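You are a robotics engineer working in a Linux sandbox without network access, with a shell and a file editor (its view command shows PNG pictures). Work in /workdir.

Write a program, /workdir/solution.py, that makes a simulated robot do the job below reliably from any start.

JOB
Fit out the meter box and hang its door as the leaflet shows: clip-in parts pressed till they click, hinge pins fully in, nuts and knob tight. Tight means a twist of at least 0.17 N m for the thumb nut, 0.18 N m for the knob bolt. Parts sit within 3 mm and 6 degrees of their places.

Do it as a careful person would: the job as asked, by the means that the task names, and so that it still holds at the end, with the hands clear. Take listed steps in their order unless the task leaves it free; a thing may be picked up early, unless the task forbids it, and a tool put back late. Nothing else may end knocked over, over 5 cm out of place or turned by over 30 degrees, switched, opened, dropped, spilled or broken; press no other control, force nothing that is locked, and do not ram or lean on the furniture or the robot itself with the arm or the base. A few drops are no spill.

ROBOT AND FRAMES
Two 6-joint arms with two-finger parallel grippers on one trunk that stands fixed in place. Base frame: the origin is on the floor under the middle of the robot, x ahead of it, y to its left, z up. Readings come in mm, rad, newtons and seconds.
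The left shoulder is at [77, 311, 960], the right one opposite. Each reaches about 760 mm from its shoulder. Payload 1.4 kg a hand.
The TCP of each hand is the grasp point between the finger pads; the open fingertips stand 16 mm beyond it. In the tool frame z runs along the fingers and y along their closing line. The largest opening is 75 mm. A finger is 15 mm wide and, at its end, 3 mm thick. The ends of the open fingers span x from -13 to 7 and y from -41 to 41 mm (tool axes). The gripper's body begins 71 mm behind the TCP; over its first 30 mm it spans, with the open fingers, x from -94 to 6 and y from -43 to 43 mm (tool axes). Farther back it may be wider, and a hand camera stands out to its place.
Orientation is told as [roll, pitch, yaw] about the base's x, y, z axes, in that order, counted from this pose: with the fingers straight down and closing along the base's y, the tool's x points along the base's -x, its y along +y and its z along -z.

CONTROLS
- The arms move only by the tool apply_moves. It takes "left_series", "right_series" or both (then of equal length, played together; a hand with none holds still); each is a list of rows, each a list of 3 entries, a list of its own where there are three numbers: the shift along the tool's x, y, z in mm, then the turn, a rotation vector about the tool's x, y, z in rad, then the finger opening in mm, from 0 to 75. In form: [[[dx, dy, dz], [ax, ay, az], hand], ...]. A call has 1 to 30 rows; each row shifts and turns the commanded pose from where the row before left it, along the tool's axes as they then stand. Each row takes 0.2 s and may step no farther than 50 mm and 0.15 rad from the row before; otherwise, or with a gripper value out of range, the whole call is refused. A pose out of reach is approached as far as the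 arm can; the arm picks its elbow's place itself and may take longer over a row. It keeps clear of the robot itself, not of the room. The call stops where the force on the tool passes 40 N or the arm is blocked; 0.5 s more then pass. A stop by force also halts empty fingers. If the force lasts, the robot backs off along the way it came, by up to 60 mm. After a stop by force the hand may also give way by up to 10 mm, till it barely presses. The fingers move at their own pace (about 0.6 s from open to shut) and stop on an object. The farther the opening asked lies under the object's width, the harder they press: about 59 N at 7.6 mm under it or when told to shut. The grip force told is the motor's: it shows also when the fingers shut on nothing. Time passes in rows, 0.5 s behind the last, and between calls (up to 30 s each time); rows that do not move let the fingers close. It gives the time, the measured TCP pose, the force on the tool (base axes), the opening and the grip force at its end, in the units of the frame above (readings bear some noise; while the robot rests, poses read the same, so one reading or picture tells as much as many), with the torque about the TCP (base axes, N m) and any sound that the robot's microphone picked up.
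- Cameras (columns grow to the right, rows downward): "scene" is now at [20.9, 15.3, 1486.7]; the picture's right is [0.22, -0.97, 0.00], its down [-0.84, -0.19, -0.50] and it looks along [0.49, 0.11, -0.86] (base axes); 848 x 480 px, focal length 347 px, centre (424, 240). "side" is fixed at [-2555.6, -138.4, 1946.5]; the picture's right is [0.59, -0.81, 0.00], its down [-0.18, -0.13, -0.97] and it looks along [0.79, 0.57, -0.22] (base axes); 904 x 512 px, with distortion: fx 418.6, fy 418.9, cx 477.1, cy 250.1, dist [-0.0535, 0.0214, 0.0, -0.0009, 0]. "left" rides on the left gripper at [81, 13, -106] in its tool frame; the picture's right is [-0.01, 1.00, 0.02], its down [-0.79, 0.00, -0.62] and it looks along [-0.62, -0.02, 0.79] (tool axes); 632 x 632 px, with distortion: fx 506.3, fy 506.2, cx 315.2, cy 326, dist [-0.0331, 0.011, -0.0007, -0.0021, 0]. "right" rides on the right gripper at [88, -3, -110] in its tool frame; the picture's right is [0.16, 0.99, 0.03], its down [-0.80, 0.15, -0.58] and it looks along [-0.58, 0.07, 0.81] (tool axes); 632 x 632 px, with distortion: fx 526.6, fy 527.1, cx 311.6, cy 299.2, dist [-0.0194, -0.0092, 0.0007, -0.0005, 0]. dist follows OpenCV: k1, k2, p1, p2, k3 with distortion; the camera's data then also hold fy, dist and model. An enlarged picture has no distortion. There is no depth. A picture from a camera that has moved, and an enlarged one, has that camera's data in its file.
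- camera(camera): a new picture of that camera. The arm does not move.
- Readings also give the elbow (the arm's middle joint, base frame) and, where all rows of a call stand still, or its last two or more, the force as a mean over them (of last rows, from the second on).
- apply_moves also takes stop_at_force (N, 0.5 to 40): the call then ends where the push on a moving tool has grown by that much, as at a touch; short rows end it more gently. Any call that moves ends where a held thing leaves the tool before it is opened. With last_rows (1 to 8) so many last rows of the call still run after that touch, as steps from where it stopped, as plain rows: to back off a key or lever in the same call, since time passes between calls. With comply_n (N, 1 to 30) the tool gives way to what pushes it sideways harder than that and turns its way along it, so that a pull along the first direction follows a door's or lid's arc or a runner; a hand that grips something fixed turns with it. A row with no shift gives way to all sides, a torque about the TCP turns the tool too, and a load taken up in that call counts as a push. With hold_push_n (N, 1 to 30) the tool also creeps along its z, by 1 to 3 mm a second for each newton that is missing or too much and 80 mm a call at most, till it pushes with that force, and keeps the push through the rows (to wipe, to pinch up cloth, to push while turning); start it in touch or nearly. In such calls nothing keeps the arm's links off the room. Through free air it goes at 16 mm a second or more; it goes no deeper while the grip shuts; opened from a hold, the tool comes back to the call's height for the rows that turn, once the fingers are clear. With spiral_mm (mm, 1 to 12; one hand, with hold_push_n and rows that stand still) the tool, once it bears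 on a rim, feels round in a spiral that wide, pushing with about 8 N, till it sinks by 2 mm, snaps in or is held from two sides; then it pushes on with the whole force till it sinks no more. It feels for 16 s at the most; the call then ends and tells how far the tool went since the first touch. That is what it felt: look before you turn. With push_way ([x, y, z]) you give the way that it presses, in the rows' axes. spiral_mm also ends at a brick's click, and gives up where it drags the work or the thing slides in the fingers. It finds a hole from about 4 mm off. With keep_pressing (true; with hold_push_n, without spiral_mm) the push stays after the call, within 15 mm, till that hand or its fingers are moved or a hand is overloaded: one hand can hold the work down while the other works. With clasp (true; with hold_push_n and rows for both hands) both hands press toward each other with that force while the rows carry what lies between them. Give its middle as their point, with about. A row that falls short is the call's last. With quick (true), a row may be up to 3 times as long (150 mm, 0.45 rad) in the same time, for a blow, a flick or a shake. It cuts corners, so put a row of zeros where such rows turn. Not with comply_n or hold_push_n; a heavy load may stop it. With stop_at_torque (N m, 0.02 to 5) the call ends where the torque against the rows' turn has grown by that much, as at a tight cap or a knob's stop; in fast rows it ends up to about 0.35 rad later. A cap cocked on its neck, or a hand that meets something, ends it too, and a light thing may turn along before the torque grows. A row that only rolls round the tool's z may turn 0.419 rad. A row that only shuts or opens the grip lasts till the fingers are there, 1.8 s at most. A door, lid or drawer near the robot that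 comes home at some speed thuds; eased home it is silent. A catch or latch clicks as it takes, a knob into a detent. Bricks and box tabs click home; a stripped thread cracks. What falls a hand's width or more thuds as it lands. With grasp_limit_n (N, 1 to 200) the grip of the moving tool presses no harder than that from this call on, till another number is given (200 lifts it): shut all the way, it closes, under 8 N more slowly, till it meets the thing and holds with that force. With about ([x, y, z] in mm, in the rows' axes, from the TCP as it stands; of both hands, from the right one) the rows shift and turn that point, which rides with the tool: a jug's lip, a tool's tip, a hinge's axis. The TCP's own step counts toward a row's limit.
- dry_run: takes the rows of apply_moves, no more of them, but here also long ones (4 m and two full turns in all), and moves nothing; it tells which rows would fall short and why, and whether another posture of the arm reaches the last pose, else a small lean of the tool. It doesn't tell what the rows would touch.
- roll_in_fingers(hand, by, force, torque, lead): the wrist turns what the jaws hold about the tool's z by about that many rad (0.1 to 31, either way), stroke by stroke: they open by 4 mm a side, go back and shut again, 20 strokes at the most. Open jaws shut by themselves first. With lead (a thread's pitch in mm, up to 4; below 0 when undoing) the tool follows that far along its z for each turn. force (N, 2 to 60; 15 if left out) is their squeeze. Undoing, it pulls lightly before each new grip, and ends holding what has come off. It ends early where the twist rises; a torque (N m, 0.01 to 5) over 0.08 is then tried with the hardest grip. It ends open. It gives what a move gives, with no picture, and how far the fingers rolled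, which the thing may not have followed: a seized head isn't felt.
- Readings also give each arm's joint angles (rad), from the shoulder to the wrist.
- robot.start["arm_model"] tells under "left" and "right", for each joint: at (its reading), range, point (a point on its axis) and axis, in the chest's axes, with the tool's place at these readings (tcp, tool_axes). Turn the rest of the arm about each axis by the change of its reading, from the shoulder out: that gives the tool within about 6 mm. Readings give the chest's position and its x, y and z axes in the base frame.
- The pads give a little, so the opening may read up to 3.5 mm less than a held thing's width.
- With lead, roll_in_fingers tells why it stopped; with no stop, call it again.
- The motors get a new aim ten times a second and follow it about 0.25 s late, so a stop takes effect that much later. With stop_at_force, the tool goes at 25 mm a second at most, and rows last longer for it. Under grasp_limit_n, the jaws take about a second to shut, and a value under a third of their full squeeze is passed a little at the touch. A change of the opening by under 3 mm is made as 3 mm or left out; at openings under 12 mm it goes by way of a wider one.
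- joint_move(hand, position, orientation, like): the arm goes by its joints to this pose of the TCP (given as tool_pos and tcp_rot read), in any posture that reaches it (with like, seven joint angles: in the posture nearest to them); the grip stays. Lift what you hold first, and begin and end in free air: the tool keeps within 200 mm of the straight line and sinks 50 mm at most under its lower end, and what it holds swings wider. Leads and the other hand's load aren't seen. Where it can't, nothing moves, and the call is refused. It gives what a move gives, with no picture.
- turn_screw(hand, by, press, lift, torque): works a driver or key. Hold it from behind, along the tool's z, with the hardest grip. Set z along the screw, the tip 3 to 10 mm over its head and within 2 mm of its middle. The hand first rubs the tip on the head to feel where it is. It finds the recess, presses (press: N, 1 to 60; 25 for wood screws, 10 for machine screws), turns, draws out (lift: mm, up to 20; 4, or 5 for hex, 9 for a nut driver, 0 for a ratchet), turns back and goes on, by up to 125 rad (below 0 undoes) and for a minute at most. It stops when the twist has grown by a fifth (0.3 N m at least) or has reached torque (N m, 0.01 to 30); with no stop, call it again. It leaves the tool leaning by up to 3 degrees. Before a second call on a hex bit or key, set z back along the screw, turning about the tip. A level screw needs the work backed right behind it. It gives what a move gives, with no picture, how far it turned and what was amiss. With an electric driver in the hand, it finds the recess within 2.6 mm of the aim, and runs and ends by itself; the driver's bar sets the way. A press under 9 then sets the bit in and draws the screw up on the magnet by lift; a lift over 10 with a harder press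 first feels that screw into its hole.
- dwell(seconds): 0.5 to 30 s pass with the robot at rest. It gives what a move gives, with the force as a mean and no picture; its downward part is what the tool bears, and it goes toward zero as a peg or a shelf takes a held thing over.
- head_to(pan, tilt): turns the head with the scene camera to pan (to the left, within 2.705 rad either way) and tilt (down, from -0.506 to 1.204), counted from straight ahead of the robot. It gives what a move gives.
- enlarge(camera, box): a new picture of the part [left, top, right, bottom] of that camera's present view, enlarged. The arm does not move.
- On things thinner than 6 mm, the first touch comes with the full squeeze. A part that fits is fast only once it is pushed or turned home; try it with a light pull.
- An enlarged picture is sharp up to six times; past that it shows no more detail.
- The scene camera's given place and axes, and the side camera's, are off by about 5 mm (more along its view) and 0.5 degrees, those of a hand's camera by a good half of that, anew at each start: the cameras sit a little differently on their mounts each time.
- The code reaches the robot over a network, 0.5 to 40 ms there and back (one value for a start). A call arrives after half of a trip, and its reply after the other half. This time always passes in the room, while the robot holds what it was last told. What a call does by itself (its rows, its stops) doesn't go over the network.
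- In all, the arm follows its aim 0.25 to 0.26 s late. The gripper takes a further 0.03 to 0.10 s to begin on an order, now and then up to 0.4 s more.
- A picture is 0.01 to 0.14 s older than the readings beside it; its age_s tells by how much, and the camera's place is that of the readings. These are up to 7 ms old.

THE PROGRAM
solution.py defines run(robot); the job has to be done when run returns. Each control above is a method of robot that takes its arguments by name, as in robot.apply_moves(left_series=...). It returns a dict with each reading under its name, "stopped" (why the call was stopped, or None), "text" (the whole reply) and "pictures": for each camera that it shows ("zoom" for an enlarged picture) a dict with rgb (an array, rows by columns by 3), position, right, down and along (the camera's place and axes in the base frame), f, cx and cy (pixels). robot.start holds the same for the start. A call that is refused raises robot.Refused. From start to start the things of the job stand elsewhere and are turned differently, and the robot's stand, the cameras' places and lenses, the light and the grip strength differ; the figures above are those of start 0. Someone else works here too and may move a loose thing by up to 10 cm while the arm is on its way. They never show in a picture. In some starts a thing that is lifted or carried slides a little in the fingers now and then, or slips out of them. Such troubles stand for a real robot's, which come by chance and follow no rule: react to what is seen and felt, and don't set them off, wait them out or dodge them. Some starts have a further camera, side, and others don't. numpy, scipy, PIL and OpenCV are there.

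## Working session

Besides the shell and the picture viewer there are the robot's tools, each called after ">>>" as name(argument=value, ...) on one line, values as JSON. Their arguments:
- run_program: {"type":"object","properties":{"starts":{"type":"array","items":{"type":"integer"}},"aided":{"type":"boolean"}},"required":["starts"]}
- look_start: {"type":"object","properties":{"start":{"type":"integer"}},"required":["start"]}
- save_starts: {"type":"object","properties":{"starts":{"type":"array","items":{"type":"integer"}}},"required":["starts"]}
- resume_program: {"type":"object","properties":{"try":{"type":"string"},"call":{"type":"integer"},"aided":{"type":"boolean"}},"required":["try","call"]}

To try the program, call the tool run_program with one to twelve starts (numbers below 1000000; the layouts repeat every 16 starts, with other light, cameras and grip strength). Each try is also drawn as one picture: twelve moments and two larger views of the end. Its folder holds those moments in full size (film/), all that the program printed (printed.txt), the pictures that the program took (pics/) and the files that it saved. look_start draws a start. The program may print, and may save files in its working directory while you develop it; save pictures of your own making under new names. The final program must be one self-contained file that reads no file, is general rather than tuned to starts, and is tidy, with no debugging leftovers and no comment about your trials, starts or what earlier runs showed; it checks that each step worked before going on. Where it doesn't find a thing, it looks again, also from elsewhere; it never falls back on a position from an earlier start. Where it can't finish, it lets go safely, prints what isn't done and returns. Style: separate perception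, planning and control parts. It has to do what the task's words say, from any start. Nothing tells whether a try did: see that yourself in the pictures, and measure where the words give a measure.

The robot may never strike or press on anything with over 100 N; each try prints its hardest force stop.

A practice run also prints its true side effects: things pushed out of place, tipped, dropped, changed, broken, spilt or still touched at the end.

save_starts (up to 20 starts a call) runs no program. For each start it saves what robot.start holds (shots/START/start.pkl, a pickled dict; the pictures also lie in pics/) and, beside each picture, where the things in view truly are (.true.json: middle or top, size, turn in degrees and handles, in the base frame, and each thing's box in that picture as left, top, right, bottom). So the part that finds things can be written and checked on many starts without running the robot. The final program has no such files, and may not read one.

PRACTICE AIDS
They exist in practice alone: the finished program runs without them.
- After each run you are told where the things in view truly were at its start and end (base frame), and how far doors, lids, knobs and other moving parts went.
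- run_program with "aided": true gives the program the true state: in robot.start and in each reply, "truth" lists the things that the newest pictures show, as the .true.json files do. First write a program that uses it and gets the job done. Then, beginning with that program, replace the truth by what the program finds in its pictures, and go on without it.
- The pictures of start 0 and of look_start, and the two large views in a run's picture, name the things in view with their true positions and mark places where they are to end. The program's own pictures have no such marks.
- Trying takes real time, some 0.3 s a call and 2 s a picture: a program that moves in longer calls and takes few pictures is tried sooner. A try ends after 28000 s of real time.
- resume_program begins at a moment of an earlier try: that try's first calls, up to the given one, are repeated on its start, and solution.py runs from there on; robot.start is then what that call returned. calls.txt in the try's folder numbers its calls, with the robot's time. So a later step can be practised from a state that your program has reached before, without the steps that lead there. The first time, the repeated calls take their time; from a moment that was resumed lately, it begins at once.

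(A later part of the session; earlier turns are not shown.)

```bash
cd /workdir && cat src/i_handling.py
```

```text
# ======================================================================================
# Control, part 2: picking parts up, carrying them and setting them down.
# ======================================================================================

class Handler:
    """Moves parts about with one hand at a time, while the other one is parked."""

    def __init__(self, robot):
        self.robot, self.world = robot, World(robot)
        self.calibration = self.world.calibration
        self.arms = {hand: Arm(robot, hand, self.calibration) for hand in HANDS}
        self.latest_pick = None

    def get_bearings(self):
        """Finds the box, learns from views of it how each arm's readings err, and finds the parts."""
        world = self.world
        for hand, arm in self.arms.items():
            arm.get_in_step(PARKED[hand])
        world.find_box()
        for hand, arm in self.arms.items():
            arm.opening, seen = 30.0, 0
            for joints in viewing_postures(arm.chain, self.calibration.mount(hand), world.box, 14):
                if seen < 7:
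                    arm.fly([arm.joints, joints])
                    view = world.hand_view(arm)
                    if seen < 3:
                        world.sight_fingers(arm, view)
                    if world.sight(arm, view, world.box.middle, 0.38):
                        world.note_grey(view, hand)
                        seen += 1
            arm.fly([arm.joints, arm.chain.solve(PARKED[hand])[0]])
            if seen < 4:
                raise Trouble(f"the {hand} camera does not show the box")
        world.take_stock()

    def space(self, *without):
        cameras = {hand: tuple(np.rint(self.calibration.mounts[hand][:3, 3])) for hand in HANDS}
        chains = {hand: arm.chain for hand, arm in self.arms.items()}
        return Space(self.world.relief(*without), self.world.home, chains, cameras)

    def travel(self, arm, tool):
        """Goes through the air to a pose, clear of what stands on the bench."""
        if not arm.in_step:
            arm.get_in_step()
        goal = arm.chain.reach_for(tool)
        corners = self.space().route(arm.hand, arm.target, goal, max(arm.opening, arm.width), arm.load)
        if not corners:
            raise Trouble("there is no free way")
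        arm.fly(corners)

    def park(self, *arms):
        for arm in arms or self.arms.values():
            if gap(arm.tool, PARKED[arm.hand])[0] > 60:
                self.travel(arm, PARKED[arm.hand])

    def call_up(self, hand):
        """Parks the other arm, and uses the free view that this gives to see whether the box has moved."""
        other = self.arms[HANDS[hand == "left"]]
        if gap(other.tool, PARKED[other.hand])[0] > 60:
            self.park()
            self.world.track_jig()
        return self.arms[hand]

    def pick(self, part, grasp, away):
        """Looks at a part from close by, takes it and shifts it away. Gives the arm, or None if it has no room."""
        world, arm, self.latest_pick = self.world, self.call_up(grasp.hand), (part, grasp)
        tool = part.body.pose @ grasp.tool
        arm.opening, up = self.space(part).roomy_opening(arm.hand, tool, grasp.width)[0], way_out(tool)
        rise = max(part.body.corners[:, 2].max() + 12 - apply(tool, (0, 0, FINGERTIP))[2], 22)
        self.travel(arm, lifted(tool, rise, up))
        self.look_at(arm, part)
        tool = part.body.pose @ grasp.tool
        opening, room = self.space(part).roomy_opening(arm.hand, tool, grasp.width)
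        if room < -1:
            return None
        if abs(opening - arm.opening) > 2.5:
            arm.set_fingers(opening)
        if gap(arm.tool, lifted(tool, rise, up))[0] > 2.5:
            arm.glide(lifted(tool, rise - 4, up))
        self.straddle(arm, part, grasp)
        arm.set_fingers(0)
        if not -4.5 < arm.width - grasp.width < 3:
            raise Trouble(f"the fingers shut to {arm.width} mm on the {grasp.width:.1f} mm of the {part.kind.name}")
        arm.take(part, centred(inverse(arm.tool) @ part.body.pose, inverse(grasp.tool)))
        arm.glide(shifted(arm.tool, away))
        view = world.hand_view(arm)
        if not any(world.sight_load(arm, view, doubt) for doubt in (2.0, 4.0)):
            raise Trouble(f"the {part.kind.name} sits badly in the fingers")
        return arm

    def straddle(self, arm, part, grasp):
        """Brings the open fingers round a part, and looks whether they are."""
        for tolerance in (2.3, 2.8, 3.5):
            tool = part.body.pose @ grasp.tool
            arm.home_in(tool, 1.6, way_out(tool))
            view = self.world.hand_view(arm)
            self.world.sight(arm, view, part.body.middle)
            self.world.sight_part(arm, view, part)
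            if gap(arm.tool, part.body.pose @ grasp.tool)[0] < tolerance:
                return
        raise Trouble(f"the fingers don't get round the {part.kind.name}")

    def hover(self, arm, place, height, axis=Z):
        """Carries the load to over a place, and looks how hand and load stand."""
        self.travel(arm, lifted(place @ inverse(arm.load.pose), height, axis))
        self.check(arm, place)

    def check(self, arm, place):
        view = self.world.hand_view(arm)
        self.world.sight(arm, view, place[:3, 3])
        if not any(self.world.sight_load(arm, view, doubt) for doubt in (1.0, 4.0)):
            raise Trouble(f"the {arm.part.kind.name} has slipped in the fingers")

    def release(self, arm, place):
        """Lets go of the load at a place and draws back."""
        tool, held = arm.tool, arm.load.at(place)
        arm.set_fingers(self.space().roomy_opening(arm.hand, tool, arm.width + 2)[0])
        arm.drop().body = held
        arm.glide(lifted(tool, 15, way_out(tool)))
        arm.rise(max(held.corners[:, 2].max() + 14 - apply(arm.tool, (0, 0, FINGERTIP))[2], 8))

    def lower(self, arm, place):
        tool = place @ inverse(arm.load.pose)
        path = arm.line(tool)
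        arm.follow(path + arm.line(tool, -(arm.weight + 0.8) * Z, place[:3, 3], start=path[-1]))
        self.release(arm, shifted(place, (arm.held.pose - place)[:3, 3] * [1, 1, 0]))

    def put(self, arm, place):
        part = arm.part
        self.hover(arm, place, HOVER)
        self.lower(arm, place)
        self.look_at(arm, part)

    def look_at(self, arm, part):
        """Corrects the places of a lying part and of its neighbours."""
        world, view = self.world, self.world.hand_view(arm)
        world.sight(arm, view, part.body.middle)
        if not world.sight_part(arm, view, part):
            part.body = None
            world.find_missing(world.finder(view, arm.hand))
            raise Trouble(f"the {part.kind.name} is no longer where it was")
        for other in world.parts:
            if other is not part and other.body and not other.fitted and other.body.distance(part.body.middle) < 45:
                world.sight_part(arm, view, other)

    def search(self):
        """Looks with the hands, into the box and over both ends of the board, for parts that the head doesn't see."""
        world = self.world
        for hand, side in (("left", 0), ("left", -1), ("right", 0), ("right", 1)):
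            arm, spot = self.arms[hand], world.box.at(world.box.place(pose((300 * side, -70, 0))))
            for joints in viewing_postures(arm.chain, self.calibration.mount(hand), spot, 4):
                if not all(part.body for part in world.parts):
                    with contextlib.suppress(Trouble):
                        self.travel(self.call_up(hand), arm.chain.forward(joints))
                        view = world.hand_view(arm)
                        world.sight(arm, view, spot.middle)
                        world.find_missing(world.finder(view, hand))

    def stops(self, part, near):
        """The places where a part may be set down."""
        box, relief = self.world.box, self.space(part).relief
        if part.kind.large:
            return wide_resting_places(part.kind, box, self.world.home, relief)
        return resting_places(part.kind, box, relief, near)

    def get_clear(self, arm):
        """After trouble: eases off, sets down what the hand still holds and parks it."""
        if not arm.in_step:
            arm.get_in_step()
        if gap(arm.tool, PARKED[arm.hand])[0] < 60 and not arm.part:
            return
        arm.fly([arm.target, arm.joints])
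        lost = arm.part and (arm.width < 0.5 * arm.grip or arm.part.fitted) and (arm.held, arm.drop())
        if not arm.part and arm.width > 3:
            arm.set_fingers(max(arm.opening, arm.width + 8))
        arm.rise(35)
        if arm.part:
            places = (np.array(self.stops(arm.part, arm.held.middle))[:, None] @ arm.part.kind.alike).reshape(-1, 4, 4)
            place = places[self.space().nearest_pose(arm.hand, arm.joints, places @ inverse(arm.load.pose), arm.width + 8)]
            self.travel(arm, lifted(place @ inverse(arm.load.pose), HOVER))
            self.lower(arm, place)
        self.park(arm)
        if lost:
            lost[1].body = lost[1].body or lost[0]

    def bring(self, part, goals, approach=HOVER * Z):
        """Takes a part in a grasp that suits one of some places, setting it down on the way if need be.

        The places are in the box's frame. Gives the arm and the place that it suits, in the room.
        """
        for _ in range(7):
            box = self.world.box
            planner = Planner(part.kind, box.scale, self.space(part), part.failed_grasps)
            transfer = planner.first_transfer(part.body.pose, box.pose @ goals, self.stops(part, part.body.middle), approach)
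            if not transfer:
                break
            way = (transfer.place - part.body.pose)[:3, 3]
            seated = transfer.final and norm(way) < norm(approach) and norm(cross(way, unit(approach))) < 4
            arm = self.pick(part, transfer.grasp, approach if seated else HOVER * Z)
            place = self.world.box.pose @ inverse(box.pose) @ transfer.place
            if arm and transfer.final:
                return arm, place
            if arm:
                self.put(arm, place)
        raise Trouble(f"no grasp takes the {part.kind.name} to its place")

    def strays(self):
        """The small parts that would not ride safely on the board: off it, on its very edge, or apt to roll or topple."""
        box = self.world.box

        def astray(part):
            (x, y, _), height = box.local(part.body.middle), box.local(part.body.corners)[:, 2].min() - BOARD_TOP
            unsteady = part.kind is KNOB or part.kind.round and abs(part.body.pose[2, 2]) < 0.9
            return height < -4 or y < BOARD_Y[0] + 5 or abs(x) > BOARD_X[1] - 5 or unsteady and height < 10

        return [part for part in self.world.parts if part.body and not (part.kind.large or part.fitted) and astray(part)]

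    def put_on_board(self, part):
        places = resting_places(part.kind, self.world.box, self.space(part).relief, part.body.middle)
        upright = [place for place in places if place[2, 2] > 0.9]
        self.put(*self.bring(part, inverse(self.world.box.pose) @ (upright or places)))

    def slide_jig(self, offset):
        """Slides the box on its board, with both hands on its front wall, to some way before its first place."""
        home, spots = self.world.home, np.array([(x, -101, 0) for x in WALL_GRIPS])
        for tolerance in (12, 12, 15, 20, 30):
            distances = (home.world(spots) - self.world.box.world(spots)) @ home.pose[:3, 1] - offset
            if abs(distances.mean()) < tolerance:
                return
            self.shove(distances)
        raise Trouble("the board does not slide")

    def shove(self, distances):
        """Pushes or pulls the places of the front wall that the hands take, each by its distance, or till one slips."""
        box, back, pulling = self.world.box, self.world.home.pose[:3, 1], distances.mean() < 0
        way, lengths, contact = (-back, -distances, WALL_CONTACT[True]) if pulling else (back, distances, WALL_CONTACT[False])
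        arms, firsts, lasts = list(self.arms.values()), [], []
        self.park()
        for arm, x, distance in zip(arms, WALL_GRIPS, distances):
            firsts.append(wall_pose(arm.chain, box, x, pulling))
            lasts.append(wall_pose(arm.chain, box.at(shifted(box.pose, distance * back)), x, pulling))
            arm.opening, before = 0.0, shifted(firsts[-1], -7 * way)
            self.travel(arm, before @ pose(-45 * Z) if pulling else lifted(before, 35))
            self.world.sight(arm, self.world.hand_view(arm), before[:3, 3])
            arm.glide(before)
        gone, forces, downs, risen = 0.0, np.full(2, 3.0), np.zeros(2), np.zeros(2)
        try:
            while gone < lengths.mean() - 4 and forces.max() < 26 and risen.max() < 22:
                share = min((gone + 8) / lengths.mean(), 1)
                tools = [blend(first, last, share) for first, last in zip(firsts, lasts)]
                drive({arm: arm.line(tool, force * way - down * Z, apply(tool, contact), speed=15)
                       for arm, tool, force, down in zip(arms, tools, forces, downs)})
                moved = np.array([apply(arm.tool, contact) - apply(first, contact) for arm, first in zip(arms, firsts)])
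                reached, risen = moved @ way - 0.1 * forces, moved[:, 2]
                gone, forces = max(reached.mean(), 0), np.maximum(forces + np.clip(0.2 * (share * lengths - reached), -1.5, 1.5), 2)
                downs = np.clip(downs + 0.15 * risen, 0, 8)
        finally:
            drive({arm: arm.line(shifted(arm.tool, -10 * way)) for arm in arms})
            self.world.move_jig(pose(gone * way))
            for arm in arms:
                arm.fly([arm.target, arm.chain.reach_for(arm.tool @ pose(-48 * Z))])
            self.park()
            self.world.track_jig(20.0)


def centred(found, planned):
    """Where a part comes to sit in the tool's frame, once the closing fingers have squared and centred it."""
    middle = apply(found @ inverse(planned), (0, 0, 10))
    square = turned(found, rotvec(swing(found[:3, :3] @ planned[1, :3], Y)), middle)
    return shifted(square, -middle[1] * Y)
```

```bash
cd /workdir && cat src/j_job.py
```

```text
# ======================================================================================
# Control, part 3: fitting the parts, in the leaflet's order.
# ======================================================================================

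Step = collections.namedtuple("Step", "kind fastening seat rim inside turn", defaults=[np.eye(3)])
PANEL = np.array([0, 27.5, RAIL_TOP])
STEPS = (  # A part that is off centre is stopped at `rim` over its seat; one that has entered is lower than `inside`.
    *(Step(CABLE_GROMMET, "clip", (*at, -3.2), 5.5, 3.8) for at in CABLE_HOLES),
    Step(EARTH_GROMMET, "clip", (*EARTH_HOLE, -3.2), 5.5, 3.8),
    Step(FUSE_BOARD, "rest", PANEL, 14.2, 11.0),
    *(Step(NUT, "thread", (*at, RAIL_TOP + 4.1), 11.0, 8.2) for at in STUDS),
    *(Step(CARRIER, "clip", PANEL + (*at, BASE_FLOOR), 8.3, 6.8) for at in FUSE_BASES),
    Step(LINK, "clip", PANEL + (*LINK_FRAME, 4.1), 5.0, 3.3),
    Step(SWITCH, "clip", PANEL + (*SWITCH_FRAME, 4.1), 5.0, 3.3),
    Step(METER, "clip", PANEL + (*METER_FRAME, 4.1), 5.0, 3.3),
    Step(COVER, "clip", PANEL + (*METER_FRAME, 4.1) + (0, -31.45, 7.9), 10.3, 7.0),
    Step(DOOR, "rest", (0, 0, 49.0), 11.0, 8.0),
    *(Step(PIN, "slide", (side * (HINGE_END - 43.5), HINGE_Y, HINGE_Z), 43.5, 35.0, rot(side * Y * math.pi / 2))
      for side in (-1, 1)),
    Step(KNOB, "thread", (*KNOB_HOLE, 48.5), 13.0, 8.0),
    Step(WINDOW, "clip", (*CUT_OUT, 58.5), 4.0, 2.8))
KNOB_TO_RACK = Step(KNOB, "rest", KNOB_IN_RACK[:3, 3], 14.0, 9.0, KNOB_IN_RACK[:3, :3])
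PITCH, SNUG, TIGHT, VERY_TIGHT = 1.0, 0.14, 0.24, 0.34


class Fitter(Handler):
    def persist(self, action, *arguments):
        """Carries out an action; after trouble, frees the hands, looks the bench over and tries again."""
        trouble = self.latest_pick = None
        for _ in range(8):
            try:
                if trouble:
                    self.recover()
                return action(*arguments)
            except (Trouble, self.robot.Refused) as error:
                trouble = error
        raise Trouble(str(trouble))

    def recover(self):
        if self.latest_pick:
            (part, grasp), self.latest_pick = self.latest_pick, None
            part.failed_grasps.append(grasp)
        for arm in self.arms.values():
            self.get_clear(arm)
        self.look_round()

    def look_round(self):
        self.park()
        self.world.track_jig(6.0)
        self.world.survey()
        self.search()

    def draw_near(self):
        """Makes the parts safe on the board and draws it to where the arms reach well into the box."""
        world, tended = self.world, []
        while part := next((part for part in self.strays() if tended.count(part) < 2), None):
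            tended.append(part)
            with contextlib.suppress(Trouble):
                self.persist(self.secure, part)
            if not self.strays():
                self.persist(self.look_round)
        self.persist(self.slide_jig, np.clip(world.home.pose[0, 3] - WORKING_DISTANCE, 0, LONGEST_PULL))
        self.persist(self.look_round)

    def secure(self, part):
        if part not in self.strays():
            return
        if part.kind is KNOB:
            self.bed_down(*self.fetch(part, KNOB_TO_RACK), KNOB_TO_RACK)
        else:
            self.put_on_board(part)

    def carry_out(self, step):
        part = next((part for part in self.world.parts if part.fitted is step), None) or self.fit(step)
        if step.fastening == "thread":
            self.tighten(part, step)

    def clear_up(self):
        """Frees the hands and slides the board back to where it stood."""
        self.persist(self.recover)
        self.persist(self.slide_jig, 8.0)

    def fetch(self, part, step):
        box = self.world.box
        seat = pose(np.multiply(step.seat, box.scale), step.turn)
        return self.bring(part, [seat], (step.rim * box.scale + 18) * box.pose[:3, :3] @ step.turn[:, 2])

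    def fit(self, step):
        """Brings a part to its seat and presses it in, or sets it on its thread. Gives the part."""
        parts = [part for part in self.world.parts if part.kind is step.kind and part.body and not part.fitted]
        if not parts:
            raise Trouble(f"no {step.kind.name} is to be seen")
        part = min(parts, key=lambda part: norm(part.body.middle - self.world.box.world(step.seat)))
        arm, place = self.fetch(part, step)
        try:
            {"clip": self.clip_in, "thread": self.start_thread}.get(step.fastening, self.bed_down)(arm, place, step)
        except Trouble:
            if step.fastening == "clip" and "snap" in arm.sounds:
                part.fitted, part.body = step, Body(part.kind.shape, place, self.world.box.scale)
            elif step.fastening == "slide" and arm.part:
                arm.glide(lifted(place @ inverse(arm.load.pose), step.rim + 8, place[:3, 2]))
            raise
        part.fitted = step
        return part

    def misfit(self, arm, place):
        """Looks how far the load still stands out of its seat, at its worst corner, and how far it is aside."""
        self.check(arm, place)
        shifts = arm.held.corners - arm.load.at(place).corners
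        return float((shifts @ place[:3, 2]).max()), norm(cross((arm.held.pose - place)[:3, 3], place[:3, 2]))

    def offers(self, arm, place, step):
        """Offers the load to its seat with a light push, again and again. Yields whether it is in, and how far aside."""
        axis, rim = place[:3, 2], step.rim * self.world.box.scale
        mouth = lifted(place, rim, axis)
        if self.space().blindness(arm.hand, lifted([mouth @ inverse(arm.load.pose)], 10), mouth[:3, 3] + 10 * Z)[0] > 0.5:
            self.hover(arm, lifted(mouth, 18, axis), 27)
        self.hover(arm, mouth, 18, axis)
        for attempt in range(12):
            arm.glide(lifted(mouth @ inverse(arm.load.pose), 7, axis))
            self.check(arm, place)
            tool = mouth @ inverse(arm.load.pose)
            path, push = arm.line(tool, speed=12), -(3 + 0.5 * attempt) * axis
            arm.follow(path + arm.line(lifted(tool, -min(rim / 2, 6), axis), push, place[:3, 3], start=path[-1]))
            height, aside = self.misfit(arm, place)
            yield height < step.inside * self.world.box.scale and aside < 3.5, aside
        raise Trouble(f"the {step.kind.name} does not enter its seat")

    def press(self, arm, tool, axis, point, forces):
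        """Presses harder and harder, till something is heard to snap in. Tells whether it did."""
        for force in forces:
            if "snap" not in arm.sounds:
                arm.glide(tool, -force * axis, point)
        arm.glide(tool)
        return "snap" in arm.sounds

    def clip_in(self, arm, place, step):
        """Presses the load till it clicks: first as it is held, then with the fingertips on its top."""
        part, axis, opening = arm.part, place[:3, 2], arm.width - 10 if arm.width > 27 else 0
        for entered, aside in self.offers(arm, place, step):
            tool = place @ inverse(arm.load.pose)
            if entered or aside < 1.2 or "snap" in arm.sounds:
                if self.press(arm, tool, axis, place[:3, 3], (10, 16, 22)):
                    return self.release(arm, place)
                if self.misfit(arm, place)[0] < step.inside:
                    break
        self.release(arm, place)
        tool, point = pressing_pose(part.body, tool, opening)
        arm.set_fingers(opening)
        arm.home_in(lifted(tool, 4, axis), 2.0, axis)
        arm.glide(lifted(tool, 1, axis), -3 * axis, point)
        clicked = self.press(arm, tool, axis, point, (12, 18, 24, 28, 32, 35))
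        arm.glide(lifted(tool, 14, axis))
        if not clicked:
            raise Trouble(f"the {part.kind.name} does not click")

    def start_thread(self, arm, place, step):
        if any(entered for entered, _ in self.offers(arm, place, step)):
            self.release(arm, lifted(place, (arm.held.pose - place)[2, 3]))

    def bed_down(self, arm, place, step):
        """Pushes a part that only rests or slides in its seat all the way in, lets go of it and looks at it."""
        part, axis = arm.part, place[:3, 2]
        for entered, _ in self.offers(arm, place, step):
            for force in (6, 9, 12) if entered else ():
                arm.glide(place @ inverse(arm.load.pose), -(arm.weight + force) * axis, place[:3, 3], speed=20)
                height, aside = self.misfit(arm, place)
                if height < (2.5 if part.kind.large else force / 6):
                    arm.glide(place @ inverse(arm.load.pose), -arm.weight * Z - axis, place[:3, 3])
                    self.release(arm, place)
                    return self.inspect(arm, part, place, 2.0)
                if aside > 6:
                    break

    def inspect(self, arm, part, place, tolerance):
        """Looks whether a part is in its seat and stands out by no more than a tolerance."""
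        view, axis = self.world.hand_view(arm), place[:3, 2]
        if self.world.sight(arm, view, place[:3, 3]) and self.world.sight_depth(view, part, axis) is False:
            part.fitted = None
            raise Trouble(f"the {part.kind.name} is not seen in its seat")
        if (part.body.pose - place)[:3, 3] @ axis > tolerance:
            raise Trouble(f"the {part.kind.name} stands out of its seat")

    def tighten(self, part, step):
        """Screws a nut or bolt down, stroke by stroke, till it is tight."""
        world, place = self.world, self.world.box.place(pose(step.seat))
        axis, plan = place[:3, 3], turning_stroke(part.kind, world.box.scale, place, self.space(part))
        if not plan:
            raise Trouble(f"no hand can turn the {part.kind.name}")
        arm, stroke, width = self.call_up(plan[0]), plan[1], plan[2]
        arm.opening, twists = width + STROKE_PLAY, [0.0]
        self.travel(arm, lifted(stroke[0], part.body.pose[2, 3] - axis[2] + 22))
        part.fitted = None
        self.inspect(arm, part, place, step.inside)
        part.fitted, height, index = step, part.body.pose[2, 3] - axis[2], 0
        while twists[-1] < VERY_TIGHT and sum(twist > TIGHT for twist in twists[-6:]) < 3:
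            tools = lifted(stroke, max(height, 0))
            if height < -4 * PITCH:
                raise Trouble(f"the {part.kind.name} does not come tight")
            if index == len(stroke) - 1:
                arm.set_fingers(width + STROKE_PLAY)
                arm.follow(arm.arc(tools[-1], axis, index * STROKE_STEP))
                index = 0
                world.sight(arm, world.hand_view(arm), axis)
            elif twists[-1] > TIGHT:
                arm.set_fingers(width + STROKE_PLAY)
            if arm.opening:
                arm.home_in(tools[index], 1.8)
                arm.set_fingers(0)
                if not -4.5 < arm.width - width < 3:
                    raise Trouble(f"the fingers missed the {part.kind.name}")
            steps = min(2 if max(twists[-3:]) > SNUG else 6, len(stroke) - 1 - index)
            arm.follow(arm.arc(tools[index], axis, -steps * STROKE_STEP, -1.5 * Z))
            index, height = index + steps, height - PITCH * steps * STROKE_STEP / (2 * math.pi)
            part.body = part.body.at(lifted(place, max(height, 0)))
            twists.append(arm.twist)
        arm.set_fingers(width + STROKE_PLAY)
        arm.glide(lifted(tools[index], 15))
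        arm.rise(12)
        self.inspect(arm, part, place, 2.0)
        part.body = part.body.at(place)


def run(robot):
    fitter, left_to_do = Fitter(robot), list(STEPS)
    try:
        fitter.get_bearings()
        fitter.persist(fitter.search)
        fitter.draw_near()
        while left_to_do:
            fitter.persist(fitter.carry_out, left_to_do[0])
            del left_to_do[0]
        print("All parts are fitted.")
    except (Trouble, robot.Refused) as trouble:
        print(f"Stopped because {trouble}. Not done: {', '.join(step.kind.name for step in left_to_do)}.")
    try:
        if fitter.world.home:
            fitter.clear_up()
    except Trouble as trouble:
        print(f"The board is not back in its place: {trouble}.")
```

```bash
cd /workdir && cat src/g_planning.py
```

```text
# ======================================================================================
# Planning: grasps, places to set a part down between grasps, and ways through the air.
# ======================================================================================

HOVER, STROKE_STEP, STROKE_PLAY = 28.0, 7.5 * DEG, 12.0
PARKED = {hand: AS_READ[hand].forward((pan, -0.55, 1.85, 1.4, 0, 0)) for hand, pan in zip(HANDS, (0.6, -0.15))}
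WORKING_DISTANCE, LONGEST_PULL = 470.0, 150.0
WALL_GRIPS, WALL_CONTACT = (-85, 85), {True: (FINGER_FRONT, 0, -18), False: (-6, 0, FINGERTIP)}
Grasp = collections.namedtuple("Grasp", "hand tool width")
Transfer = collections.namedtuple("Transfer", "grasp place final")


def touches(body, tool, balls, shifts):
    """For each shift of the tool, whether the balls that ride on it touch a body."""
    return (body.distance(apply(tool, balls[:, :3]) + np.asarray(shifts)[:, None]) <= balls[:, 3]).any(1)


@functools.lru_cache(maxsize=None)
def grasp_table(kind, scale):
    """All sound grasps on a kind: the tool's poses in the part's frame, the widths and how poorly each holds.

    The same list is repeated for each turn that leaves the part alike.
    """
    body, rows, sides = Body(kind.shape, np.eye(4), scale), [], (1,) if len(kind.alike) > 1 else (1, -1)
    grid = np.array(list(itertools.product(np.linspace(-0.45, 0.45, 10), repeat=2)))
    for hold in kind.holds:
        along, height, width = cross(hold.across, Z), hold.z[1] - hold.z[0], hold.width * scale
        middle = np.array([*hold.at, np.mean(hold.z)]) * scale
        face = middle + grid @ np.array([along * min(hold.length, 30), Z * height]) * scale
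        balls = gripper_balls(round(width + 2))
        for angle, side, depth in itertools.product(np.arange(-172.5, 181, 7.5) * DEG, sides, (0, 2, 4, 6.5, 10)):
            rotation = frame(side * hold.across, math.sin(angle) * along - math.cos(angle) * Z)
            tool = pose(middle - rotation @ (0, 0, FINGERTIP - depth), rotation)
            x, _, z = apply(inverse(tool), face).T
            on_pad = (z < FINGERTIP) & (z > -5) & (x < FINGER_FRONT) & (x > -6 - 0.5 * (FINGERTIP - z))
            area = on_pad.mean() * min(hold.length, 30) * height
            if area > 25 and not touches(body, tool, balls, [0 * Z])[0]:
                cramped = sum(touches(body, tool, balls, miss * np.array([X, -X, Z]) @ rotation.T).any() for miss in (1.5, 3))
                rows.append((tool, width, 2.5 * (cramped + ramp(area, min(0.95 * hold.length * height, 150), 25))))
    tools, widths, flaws = map(np.array, zip(*rows))
    return (kind.alike[:, None] @ tools).reshape(-1, 4, 4), *np.tile([widths, flaws], len(kind.alike))


def lifted(tools, height, axis=Z):
    tools = np.array(tools)
    tools[..., :3, 3] += height * axis
    return tools


def way_out(tool):
    """The steepest way up that runs along the fingers' pads."""
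    return unit(Z - tool[2, 1] * tool[:3, 1])


def pressing_pose(body, tool, opening):
    """From a grasp on a body, the pose in which the fingertips stand on its top, and the point where they do."""
    axis = body.pose[:3, 2]
    edge = np.clip(-60 * axis @ tool[:3, 0], -FINGER_FRONT, FINGER_FRONT), 0, FINGERTIP
    along = unit(cross(tool[:3, 1], axis))
    tool = shifted(tool, along * ((body.pose[:3, 3] - apply(tool, edge)) @ along))
    shifts = np.arange(45, -1, -0.25)[:, None] * axis
    tool = shifted(tool, shifts[touches(body, tool, gripper_balls(round(opening)), shifts).argmax()])
    return tool, apply(tool, edge)


def room_within(home, points):
    """How far points keep from the leaflet behind the box, the wall at the bench's end, the robot's stand and its trunk."""
    x, y, z = np.moveaxis(home.local(points), -1, 0)
    room = np.minimum(np.maximum(BOARD_Y[1] + 12 + 0.2 * z - y, np.abs(x) - 300), 610 - x)
    x, y, z = np.moveaxis(points, -1, 0)
    return np.minimum.reduce([room, np.maximum(x - 180, z - 875), np.hypot(x - 60, np.maximum(np.abs(y) - 300, 0)) - 60])


class Space:
    """The room that the hands have: over the relief and within the bounds."""

    MARGINS = (0, 1, 2, 3, 4, 6, 8, 11, 15, 19, 24, 30, 38, 48)

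    def __init__(self, relief, home, chains, cameras):
        self.relief, self.home, self.chains, self.cameras = relief, home, chains, cameras

    def balls(self, hand, opening, load=None):
        balls = gripper_balls(round(opening), self.cameras[hand]).copy()
        balls[:, 3] += 0.015 * np.linalg.norm(balls[:, ::2] - (0, FINGERTIP), axis=1)
        if load is None:
            return balls
        points = load.world(load.shape.points[thin_out(len(load.shape.points), 200)])
        return np.vstack([balls, np.column_stack([points, np.zeros(len(points))])])

    def clearance(self, tools, balls, steps=(-2, 0, 1, 2, 3, 5)):
        """For each tool pose, how far the balls keep from the relief (up to the last step), and from the bounds."""
        points = (balls[:, :3] @ np.swapaxes(tools[:, :3, :3], 1, 2) + tools[:, None, :3, 3]).astype(np.float32)
        cells, free = self.relief.cells(points), np.full(points.shape[:2], -999.0, np.float32)
        over = points[..., 2] - balls[:, 3].astype(np.float32) - np.float32(self.relief.bench)
        for step in steps:
            margins = np.abs(np.subtract.outer(balls[:, 3] + step, self.MARGINS)).argmin(1)
            for number in np.unique(margins):
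                some = np.flatnonzero(margins == number)
                heights = self.relief.grown(self.MARGINS[number]).ravel()[cells[:, some]]
                free[:, some] = np.maximum(free[:, some], np.minimum(over[:, some] - heights / np.float32(10), step))
        return np.column_stack([free.min(1), (room_within(self.home, points) - balls[:, 3]).min(1)])

    def blindness(self, hand, tools, target):
        """For each tool pose, from 0 to 1, how badly the hand's camera sees a point."""
        eyes = tools[:, :3, :3] @ self.cameras[hand] + tools[:, :3, 3]
        rays = target + np.linspace(0.08, 0.9, 50)[:, None, None] * (eyes - target)
        hidden = ramp((self.relief.height(rays, 1) - rays[..., 2]).max(0), -2, 4)
        return np.maximum(hidden, ramp(unit(eyes - target)[:, 2], 0.45, 0.1))

    def route(self, hand, start, goal, opening, load=None):
        """Joint waypoints from one posture to another, by the lowest way that keeps clear."""
        chain, balls, steps = self.chains[hand], self.balls(hand, opening, load), (0, 3, 6, 12)
        ends = np.array([chain.forward(start), chain.forward(goal)])
        at_ends = self.clearance(ends, balls, steps)
        best, least = None, math.inf
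        for between in detours(chain, ends):
            corners = [start, *between, goal]
            tools = np.array([chain.forward(a + (b - a) * share) for a, b in zip(corners, corners[1:])
                              for share in np.linspace(0, 1, 2 + int(sweep(b - a) / 14))])
            away = np.linalg.norm(tools[:, None, :3, 3] - ends[:, :3, 3], axis=2)
            needed = np.minimum((at_ends - 2.5 + 0.15 * np.maximum(away - 60, 0)[..., None]).min(1), 11)
            lack = float((needed - self.clearance(tools, balls, steps)).max())
            if lack < least:
                best, least = corners, lack
            if lack <= 0:
                break
        return best if least < 8 else None

    def nearest_pose(self, hand, joints, tools, opening):
        """Which of some tool poses is in reach, keeps clear of things and is nearest to a posture."""
        postures, margins = self.chains[hand].solve(tools)
        costs = np.array([sweep(posture - joints) for posture in postures]) + 2e4 * np.maximum(0.16 - margins, 0)
        costs += 1e3 * ramp(tools[:, 2, 2], -0.5, 0)
        some = np.argsort(costs)[:200]
        free = self.clearance(tools[some], self.balls(hand, opening)).min(1)
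        return some[np.argmin(costs[some] + 400 * np.maximum(2 - free, 0))]

    def roomy_opening(self, hand, tool, width):
        """A wide opening for a grasp that still leaves the fingers room, and that room."""
        openings = [min(width + spare, 75) for spare in (5, 7, 9, 12, 16)]
        rooms = [self.clearance(tool[None], self.balls(hand, opening)).min() for opening in openings]
        return max(zip(openings, rooms), key=lambda pair: 0.3 * pair[0] + min(pair[1], 4.0))


def detours(chain, ends):
    """Postures to pass through between two tool poses: none, then ever higher ones, and nearer to the robot."""
    yield []
    for rise, back in sorted(itertools.product((0, 20, 45, 75, 110, 150), (0, 50, 110)), key=sum):
        height = ends[:, 2, 3].max() + rise
        ups = [chain.reach_for(lifted(end, (height - end[2, 3]) * share)) for end in ends for share in (0.5, 1)]
        backs = [chain.reach_for(shifted(chain.forward(up), -back * X)) for up in ups[1::2] if back]
        yield [ups[0], ups[1], *backs, ups[3], ups[2]]


class Planner:
    """Finds the cheapest chain of picks and puts that takes a part from where it lies to one of some places."""

    PICK_COST = 4.0

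    def __init__(self, kind, scale, space, failed=()):
        self.tools, self.widths, flaws = grasp_table(kind, scale)
        self.space, self.middle, self.folds = space, kind.shape.middle * scale, len(kind.alike)
        self.flaws = flaws + np.random.default_rng(len(failed)).uniform(0, len(failed), (2, len(flaws)))
        for grasp in failed:
            unlike = (((self.tools[:, 2] - grasp.tool[2]) / [0.3, 0.3, 0.3, 4]) ** 2).sum(1)
            self.flaws[HANDS.index(grasp.hand)] += 2 * np.exp(-unlike) * (self.widths == grasp.width)

    def _reach_costs(self, place, approach):
        """For each hand and grasp, the cost of the postures at a place and at the start of the approach to it."""
        tools = place @ self.tools
        costs = np.full((2, len(tools)), np.inf)
        some = np.flatnonzero(tools[:, 2, 2] < -0.1)
        lean = np.arccos(-tools[some, 2, 2].clip(-1, 1))
        lean = lean ** 2 + 3 * ramp(lean, 0.95, 1.45)
        for number, hand in enumerate(HANDS):
            if norm(place[:2, 3] - ARM_BASE[hand][:2]) < 820:
                there, before = self.space.chains[hand].solve([tools[some], lifted(tools[some], 1, approach)])[1]
                margin = np.minimum(there, before + 0.02)
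                costs[number, some] = np.where(margin > 0.09, 2 * ramp(margin, 0.25, 0.09) + lean, np.inf)
        return costs

    def _crowding_costs(self, place, costs, spare):
        """Adds the costs of coming close to things, with the fingers opened by `spare`, and of a poor view."""
        for (number, hand), width in itertools.product(enumerate(HANDS), np.unique(self.widths)):
            some = np.flatnonzero(np.isfinite(costs[number]) & (self.widths == width))
            balls = self.space.balls(hand, min(width + spare, 75))
            if len(some):
                costs[number, some], before = np.inf, costs[number].copy()
                some = some[self.space.clearance(place @ self.tools[some], balls[::-5], (0,)).min(1) >= 0]
                free = self.space.clearance(place @ self.tools[some], balls).min(1)
                blind = self.space.blindness(hand, lifted(place @ self.tools[some], 15), apply(place, self.middle) + 5 * Z)
                costs[number, some] = before[some] + np.where(free > 0, 4 * ramp(free, 4.5, 0) ** 2, np.inf) + 6 * blind
        return costs

    def first_transfer(self, start, goals, stops, approach):
        """The first pick and put of the best chain, or None.

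        `stops` are places where the part may be set down; the goals are come at from a shift of `approach`.
        """
        places, approaches = [start, *goals, *stops], [HOVER * Z] + [approach] * len(goals) + [HOVER * Z] * len(stops)
        costs = np.array([self._reach_costs(*pair) for pair in zip(places, approaches)]) + self.flaws / 2
        tilts = np.abs((np.array(places)[:, None, 2, :3] * self.tools[:, :3, 1]).sum(-1))
        costs[0] += np.where(tilts[0] < 0.65, 6 * tilts[0] ** 2, np.inf)
        costs[1 + len(goals):] += np.where(tilts[1 + len(goals):, None] < 0.1, 0, np.inf)
        by_turn, checked = costs.reshape(len(places), 2, self.folds, -1), set()
        while True:
            chain = self._cheapest_chain(by_turn.min(2).reshape(len(places), -1), len(goals))
            if not chain:
                return None
            fresh = {0, *(place for _, place in chain)} - checked
            if not fresh:
                number, index = divmod(chain[0][0], by_turn.shape[3])
                pick, put = self.tools[index::by_turn.shape[3]][by_turn[[0, chain[0][1]], number, :, index].argmin(1)]
                grasp = Grasp(HANDS[number], pick, self.widths[index])
                return Transfer(grasp, places[chain[0][1]] @ put @ inverse(pick), len(chain) == 1)
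            for place in fresh:
                self._crowding_costs(places[place], costs[place], 5 if 0 < place <= len(goals) else 7)
            checked |= fresh

    def _cheapest_chain(self, costs, goal_count):
        """Pairs of grasp and place that lead from place 0 to a goal."""
        to_go = np.full(len(costs), np.inf)
        to_go[1:1 + goal_count] = 0
        stages = []
        for _ in range(4):
            onward = costs + to_go[:, None]
            totals = costs + onward.min(0) + self.PICK_COST
            to_go = totals.min(1)
            stages.append((to_go[0], totals.argmin(1), onward))
            to_go[0] = np.inf
            if min(stage[0] for stage in stages) < to_go.min() + self.PICK_COST:
                break
        length = int(np.argmin([stage[0] for stage in stages]))
        chain, place = [], 0
        for _, grasps, onward in stages[length::-1] if np.isfinite(stages[length][0]) else []:
            chain.append((grasps[place], int(onward[:, grasps[place]].argmin())))
            place = chain[-1][1]
        return chain


def turning_stroke(kind, scale, place, space):
    """The best hand, and its tool's poses through one clockwise stroke, to turn a part about its upright axis."""
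    tools, widths, flaws = grasp_table(kind, scale)
    some = (tools[:, 0, 1] > 0.999) & (tools[:, 2, 2] < -0.6) & (flaws < flaws.min() + 1.2)
    count = round(2 * math.pi / STROKE_STEP)
    turns = place @ np.array([pose(rotation=rot(-Z * k * STROKE_STEP)) for k in range(count)])
    best, most = None, -math.inf
    for hand, (tool, flaw) in itertools.product(HANDS, zip(tools[some], flaws[some])):
        poses = turns @ tool
        good = space.chains[hand].solve([poses, lifted(poses, 15)])[1].min(0) > 0.13
        if good.sum() > 4:
            good[good] = space.clearance(poses[good], space.balls(hand, widths[0] + STROKE_PLAY)).min(1) > 0.9
            lengths = [min(np.argmin(np.append(np.roll(good, -first), False)), 25) for first in range(count)]
            first = int(np.argmax(lengths))
            merit = math.log(lengths[first] + 1) - 0.7 * flaw - 2.0 * math.acos(max(-tool[2, 2], 0) - 1e-9)
            if lengths[first] > 4 and merit > most:
                best, most = (hand, np.roll(poses, -first, 0)[:lengths[first]], widths[0]), merit
    return best


def resting_places(kind, box, relief, near):
    """Ways to set a part down on free spots of the board: before each arm, between them and near a point."""
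    top = box.world((0, 0, BOARD_TOP))[2]
    flat = np.abs(relief.bench + relief.grown(0) / 10 - top) < 1
    room = cv2.distanceTransform(flat.astype(np.uint8), cv2.DIST_L2, 3)[::4, ::4]
    spots = np.moveaxis(np.indices(room.shape), 0, -1) * 4 + relief.CORNER
    radius = kind.shape.radius * box.scale
    places = []
    for wish in ((450, 250), (430, 0), (450, -250), near[:2]):
        cost = np.linalg.norm(spots - wish, axis=2) - 6 * np.minimum(room, radius + 30) + 1e4 * (room < radius + 4)
        best = np.unravel_index(cost.argmin(), cost.shape)
        for rest, yaw in itertools.product(kind.stands if cost[best] < 5e3 else [], np.arange(0, 360, 30)):
            if rest[2, 2] > 0.9 and yaw * len(kind.alike) >= 360:
                continue
            body = Body(kind.shape, pose(rotation=rot(Z * yaw * DEG) @ rest), box.scale)
            places.append(shifted(body.pose, np.append(spots[best] - body.middle[:2], top - body.corners[:, 2].min())))
    return places


def wide_resting_places(kind, box, home, relief):
    """Ways to lay the fuse board or the door down so that it lies firm: on the board, or across the box's rim."""
    corners = kind.shape.pieces[0].corners[:4] * box.scale
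    outline = np.vstack([np.linspace(a, b, int(norm(b - a) / 3)) for a, b in zip(corners, np.roll(corners, -1, 0))])
    inside = np.vstack([outline[::4] * share for share in np.linspace(0.1, 1, 10)])
    spots = np.array(list(itertools.product(range(350, 651, 30), range(-450, 541, 30), [0])))
    places = []
    for yaw, level in itertools.product(np.arange(0, 180, 15) * DEG + yaw_of(box.pose), (BOARD_TOP, RIM)):
        turn, height = rot(Z * yaw), box.world((0, 0, level))[2]
        tops = relief.height(spots[:, None] + inside @ turn.T, 8).max(1)
        for spot in spots[np.abs(tops - height) < 1]:
            rim = spot + outline @ turn.T
            feet = rim[relief.height(rim, 1) > height - 1, :2].astype(np.float32)
            if len(feet) > 2 and cv2.pointPolygonTest(cv2.convexHull(feet), spot[:2].tolist(), True) > 22:
                if room_within(home, rim + height * Z).min() > 5:
                    places += [pose(spot + height * Z, turn @ rot(Z * half)) for half in (0, math.pi)]
    return places


def wall_pose(chain, box, x, pulling):
    """A pose in which the shut fingers hook behind the box's front wall, or else point at its face."""
    if pulling:
        spot, leans = box.world((x, -100.4, RIM)), np.arange(0.1, 0.9, 0.03)
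        outward = chain.outward(spot)
    else:
        spot, leans = box.world((x, -102, 30)), np.arange(0.9, 1.1, 0.03)
        outward = unit(chain.outward(spot) + 2 * box.pose[:3, 1])
    turns = [frame(-box.pose[:3, 0], math.sin(lean) * outward - math.cos(lean) * Z) for lean in leans]
    tools = [pose(spot - turn @ WALL_CONTACT[pulling], turn) for turn in turns]
    margins = chain.solve([tools, lifted(tools, 20)])[1].min(0)
    return tools[np.argmax(np.minimum(margins, 0.14) - 0.01 * leans)]


def viewing_postures(chain, mount, box, count):
    """Postures, as unlike as can be, from which a hand's camera sees the box from a safe height."""
    random, tools = np.random.default_rng(0), []
    for _ in range(2500):
        rotation = rot(Z * random.uniform(-1.9, 1.9)) @ rot(np.append(random.uniform(-0.6, 0.6, 2), 0)) @ TOOL_DOWN
        sight = rotation @ apply(mount, (0, -30, random.uniform(270, 400)))
        tools.append(pose(box.world((*random.uniform(-40, 40, 2), 20)) - sight, rotation))
    joints, margins = chain.solve(tools)
    joints = joints[(margins > 0.22) & (np.array(tools)[:, 2, 3] > box.world((0, 0, RIM))[2] + 85)]
    chosen = [joints[np.argmin(np.linalg.norm(joints - np.median(joints, 0), axis=1))]]
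    while len(chosen) < count:
        chosen.append(joints[np.argmax(np.linalg.norm((joints[:, None] - chosen) * [2, 2, 1, 1, 1, 0.5], axis=2).min(1))])
    return chosen
```

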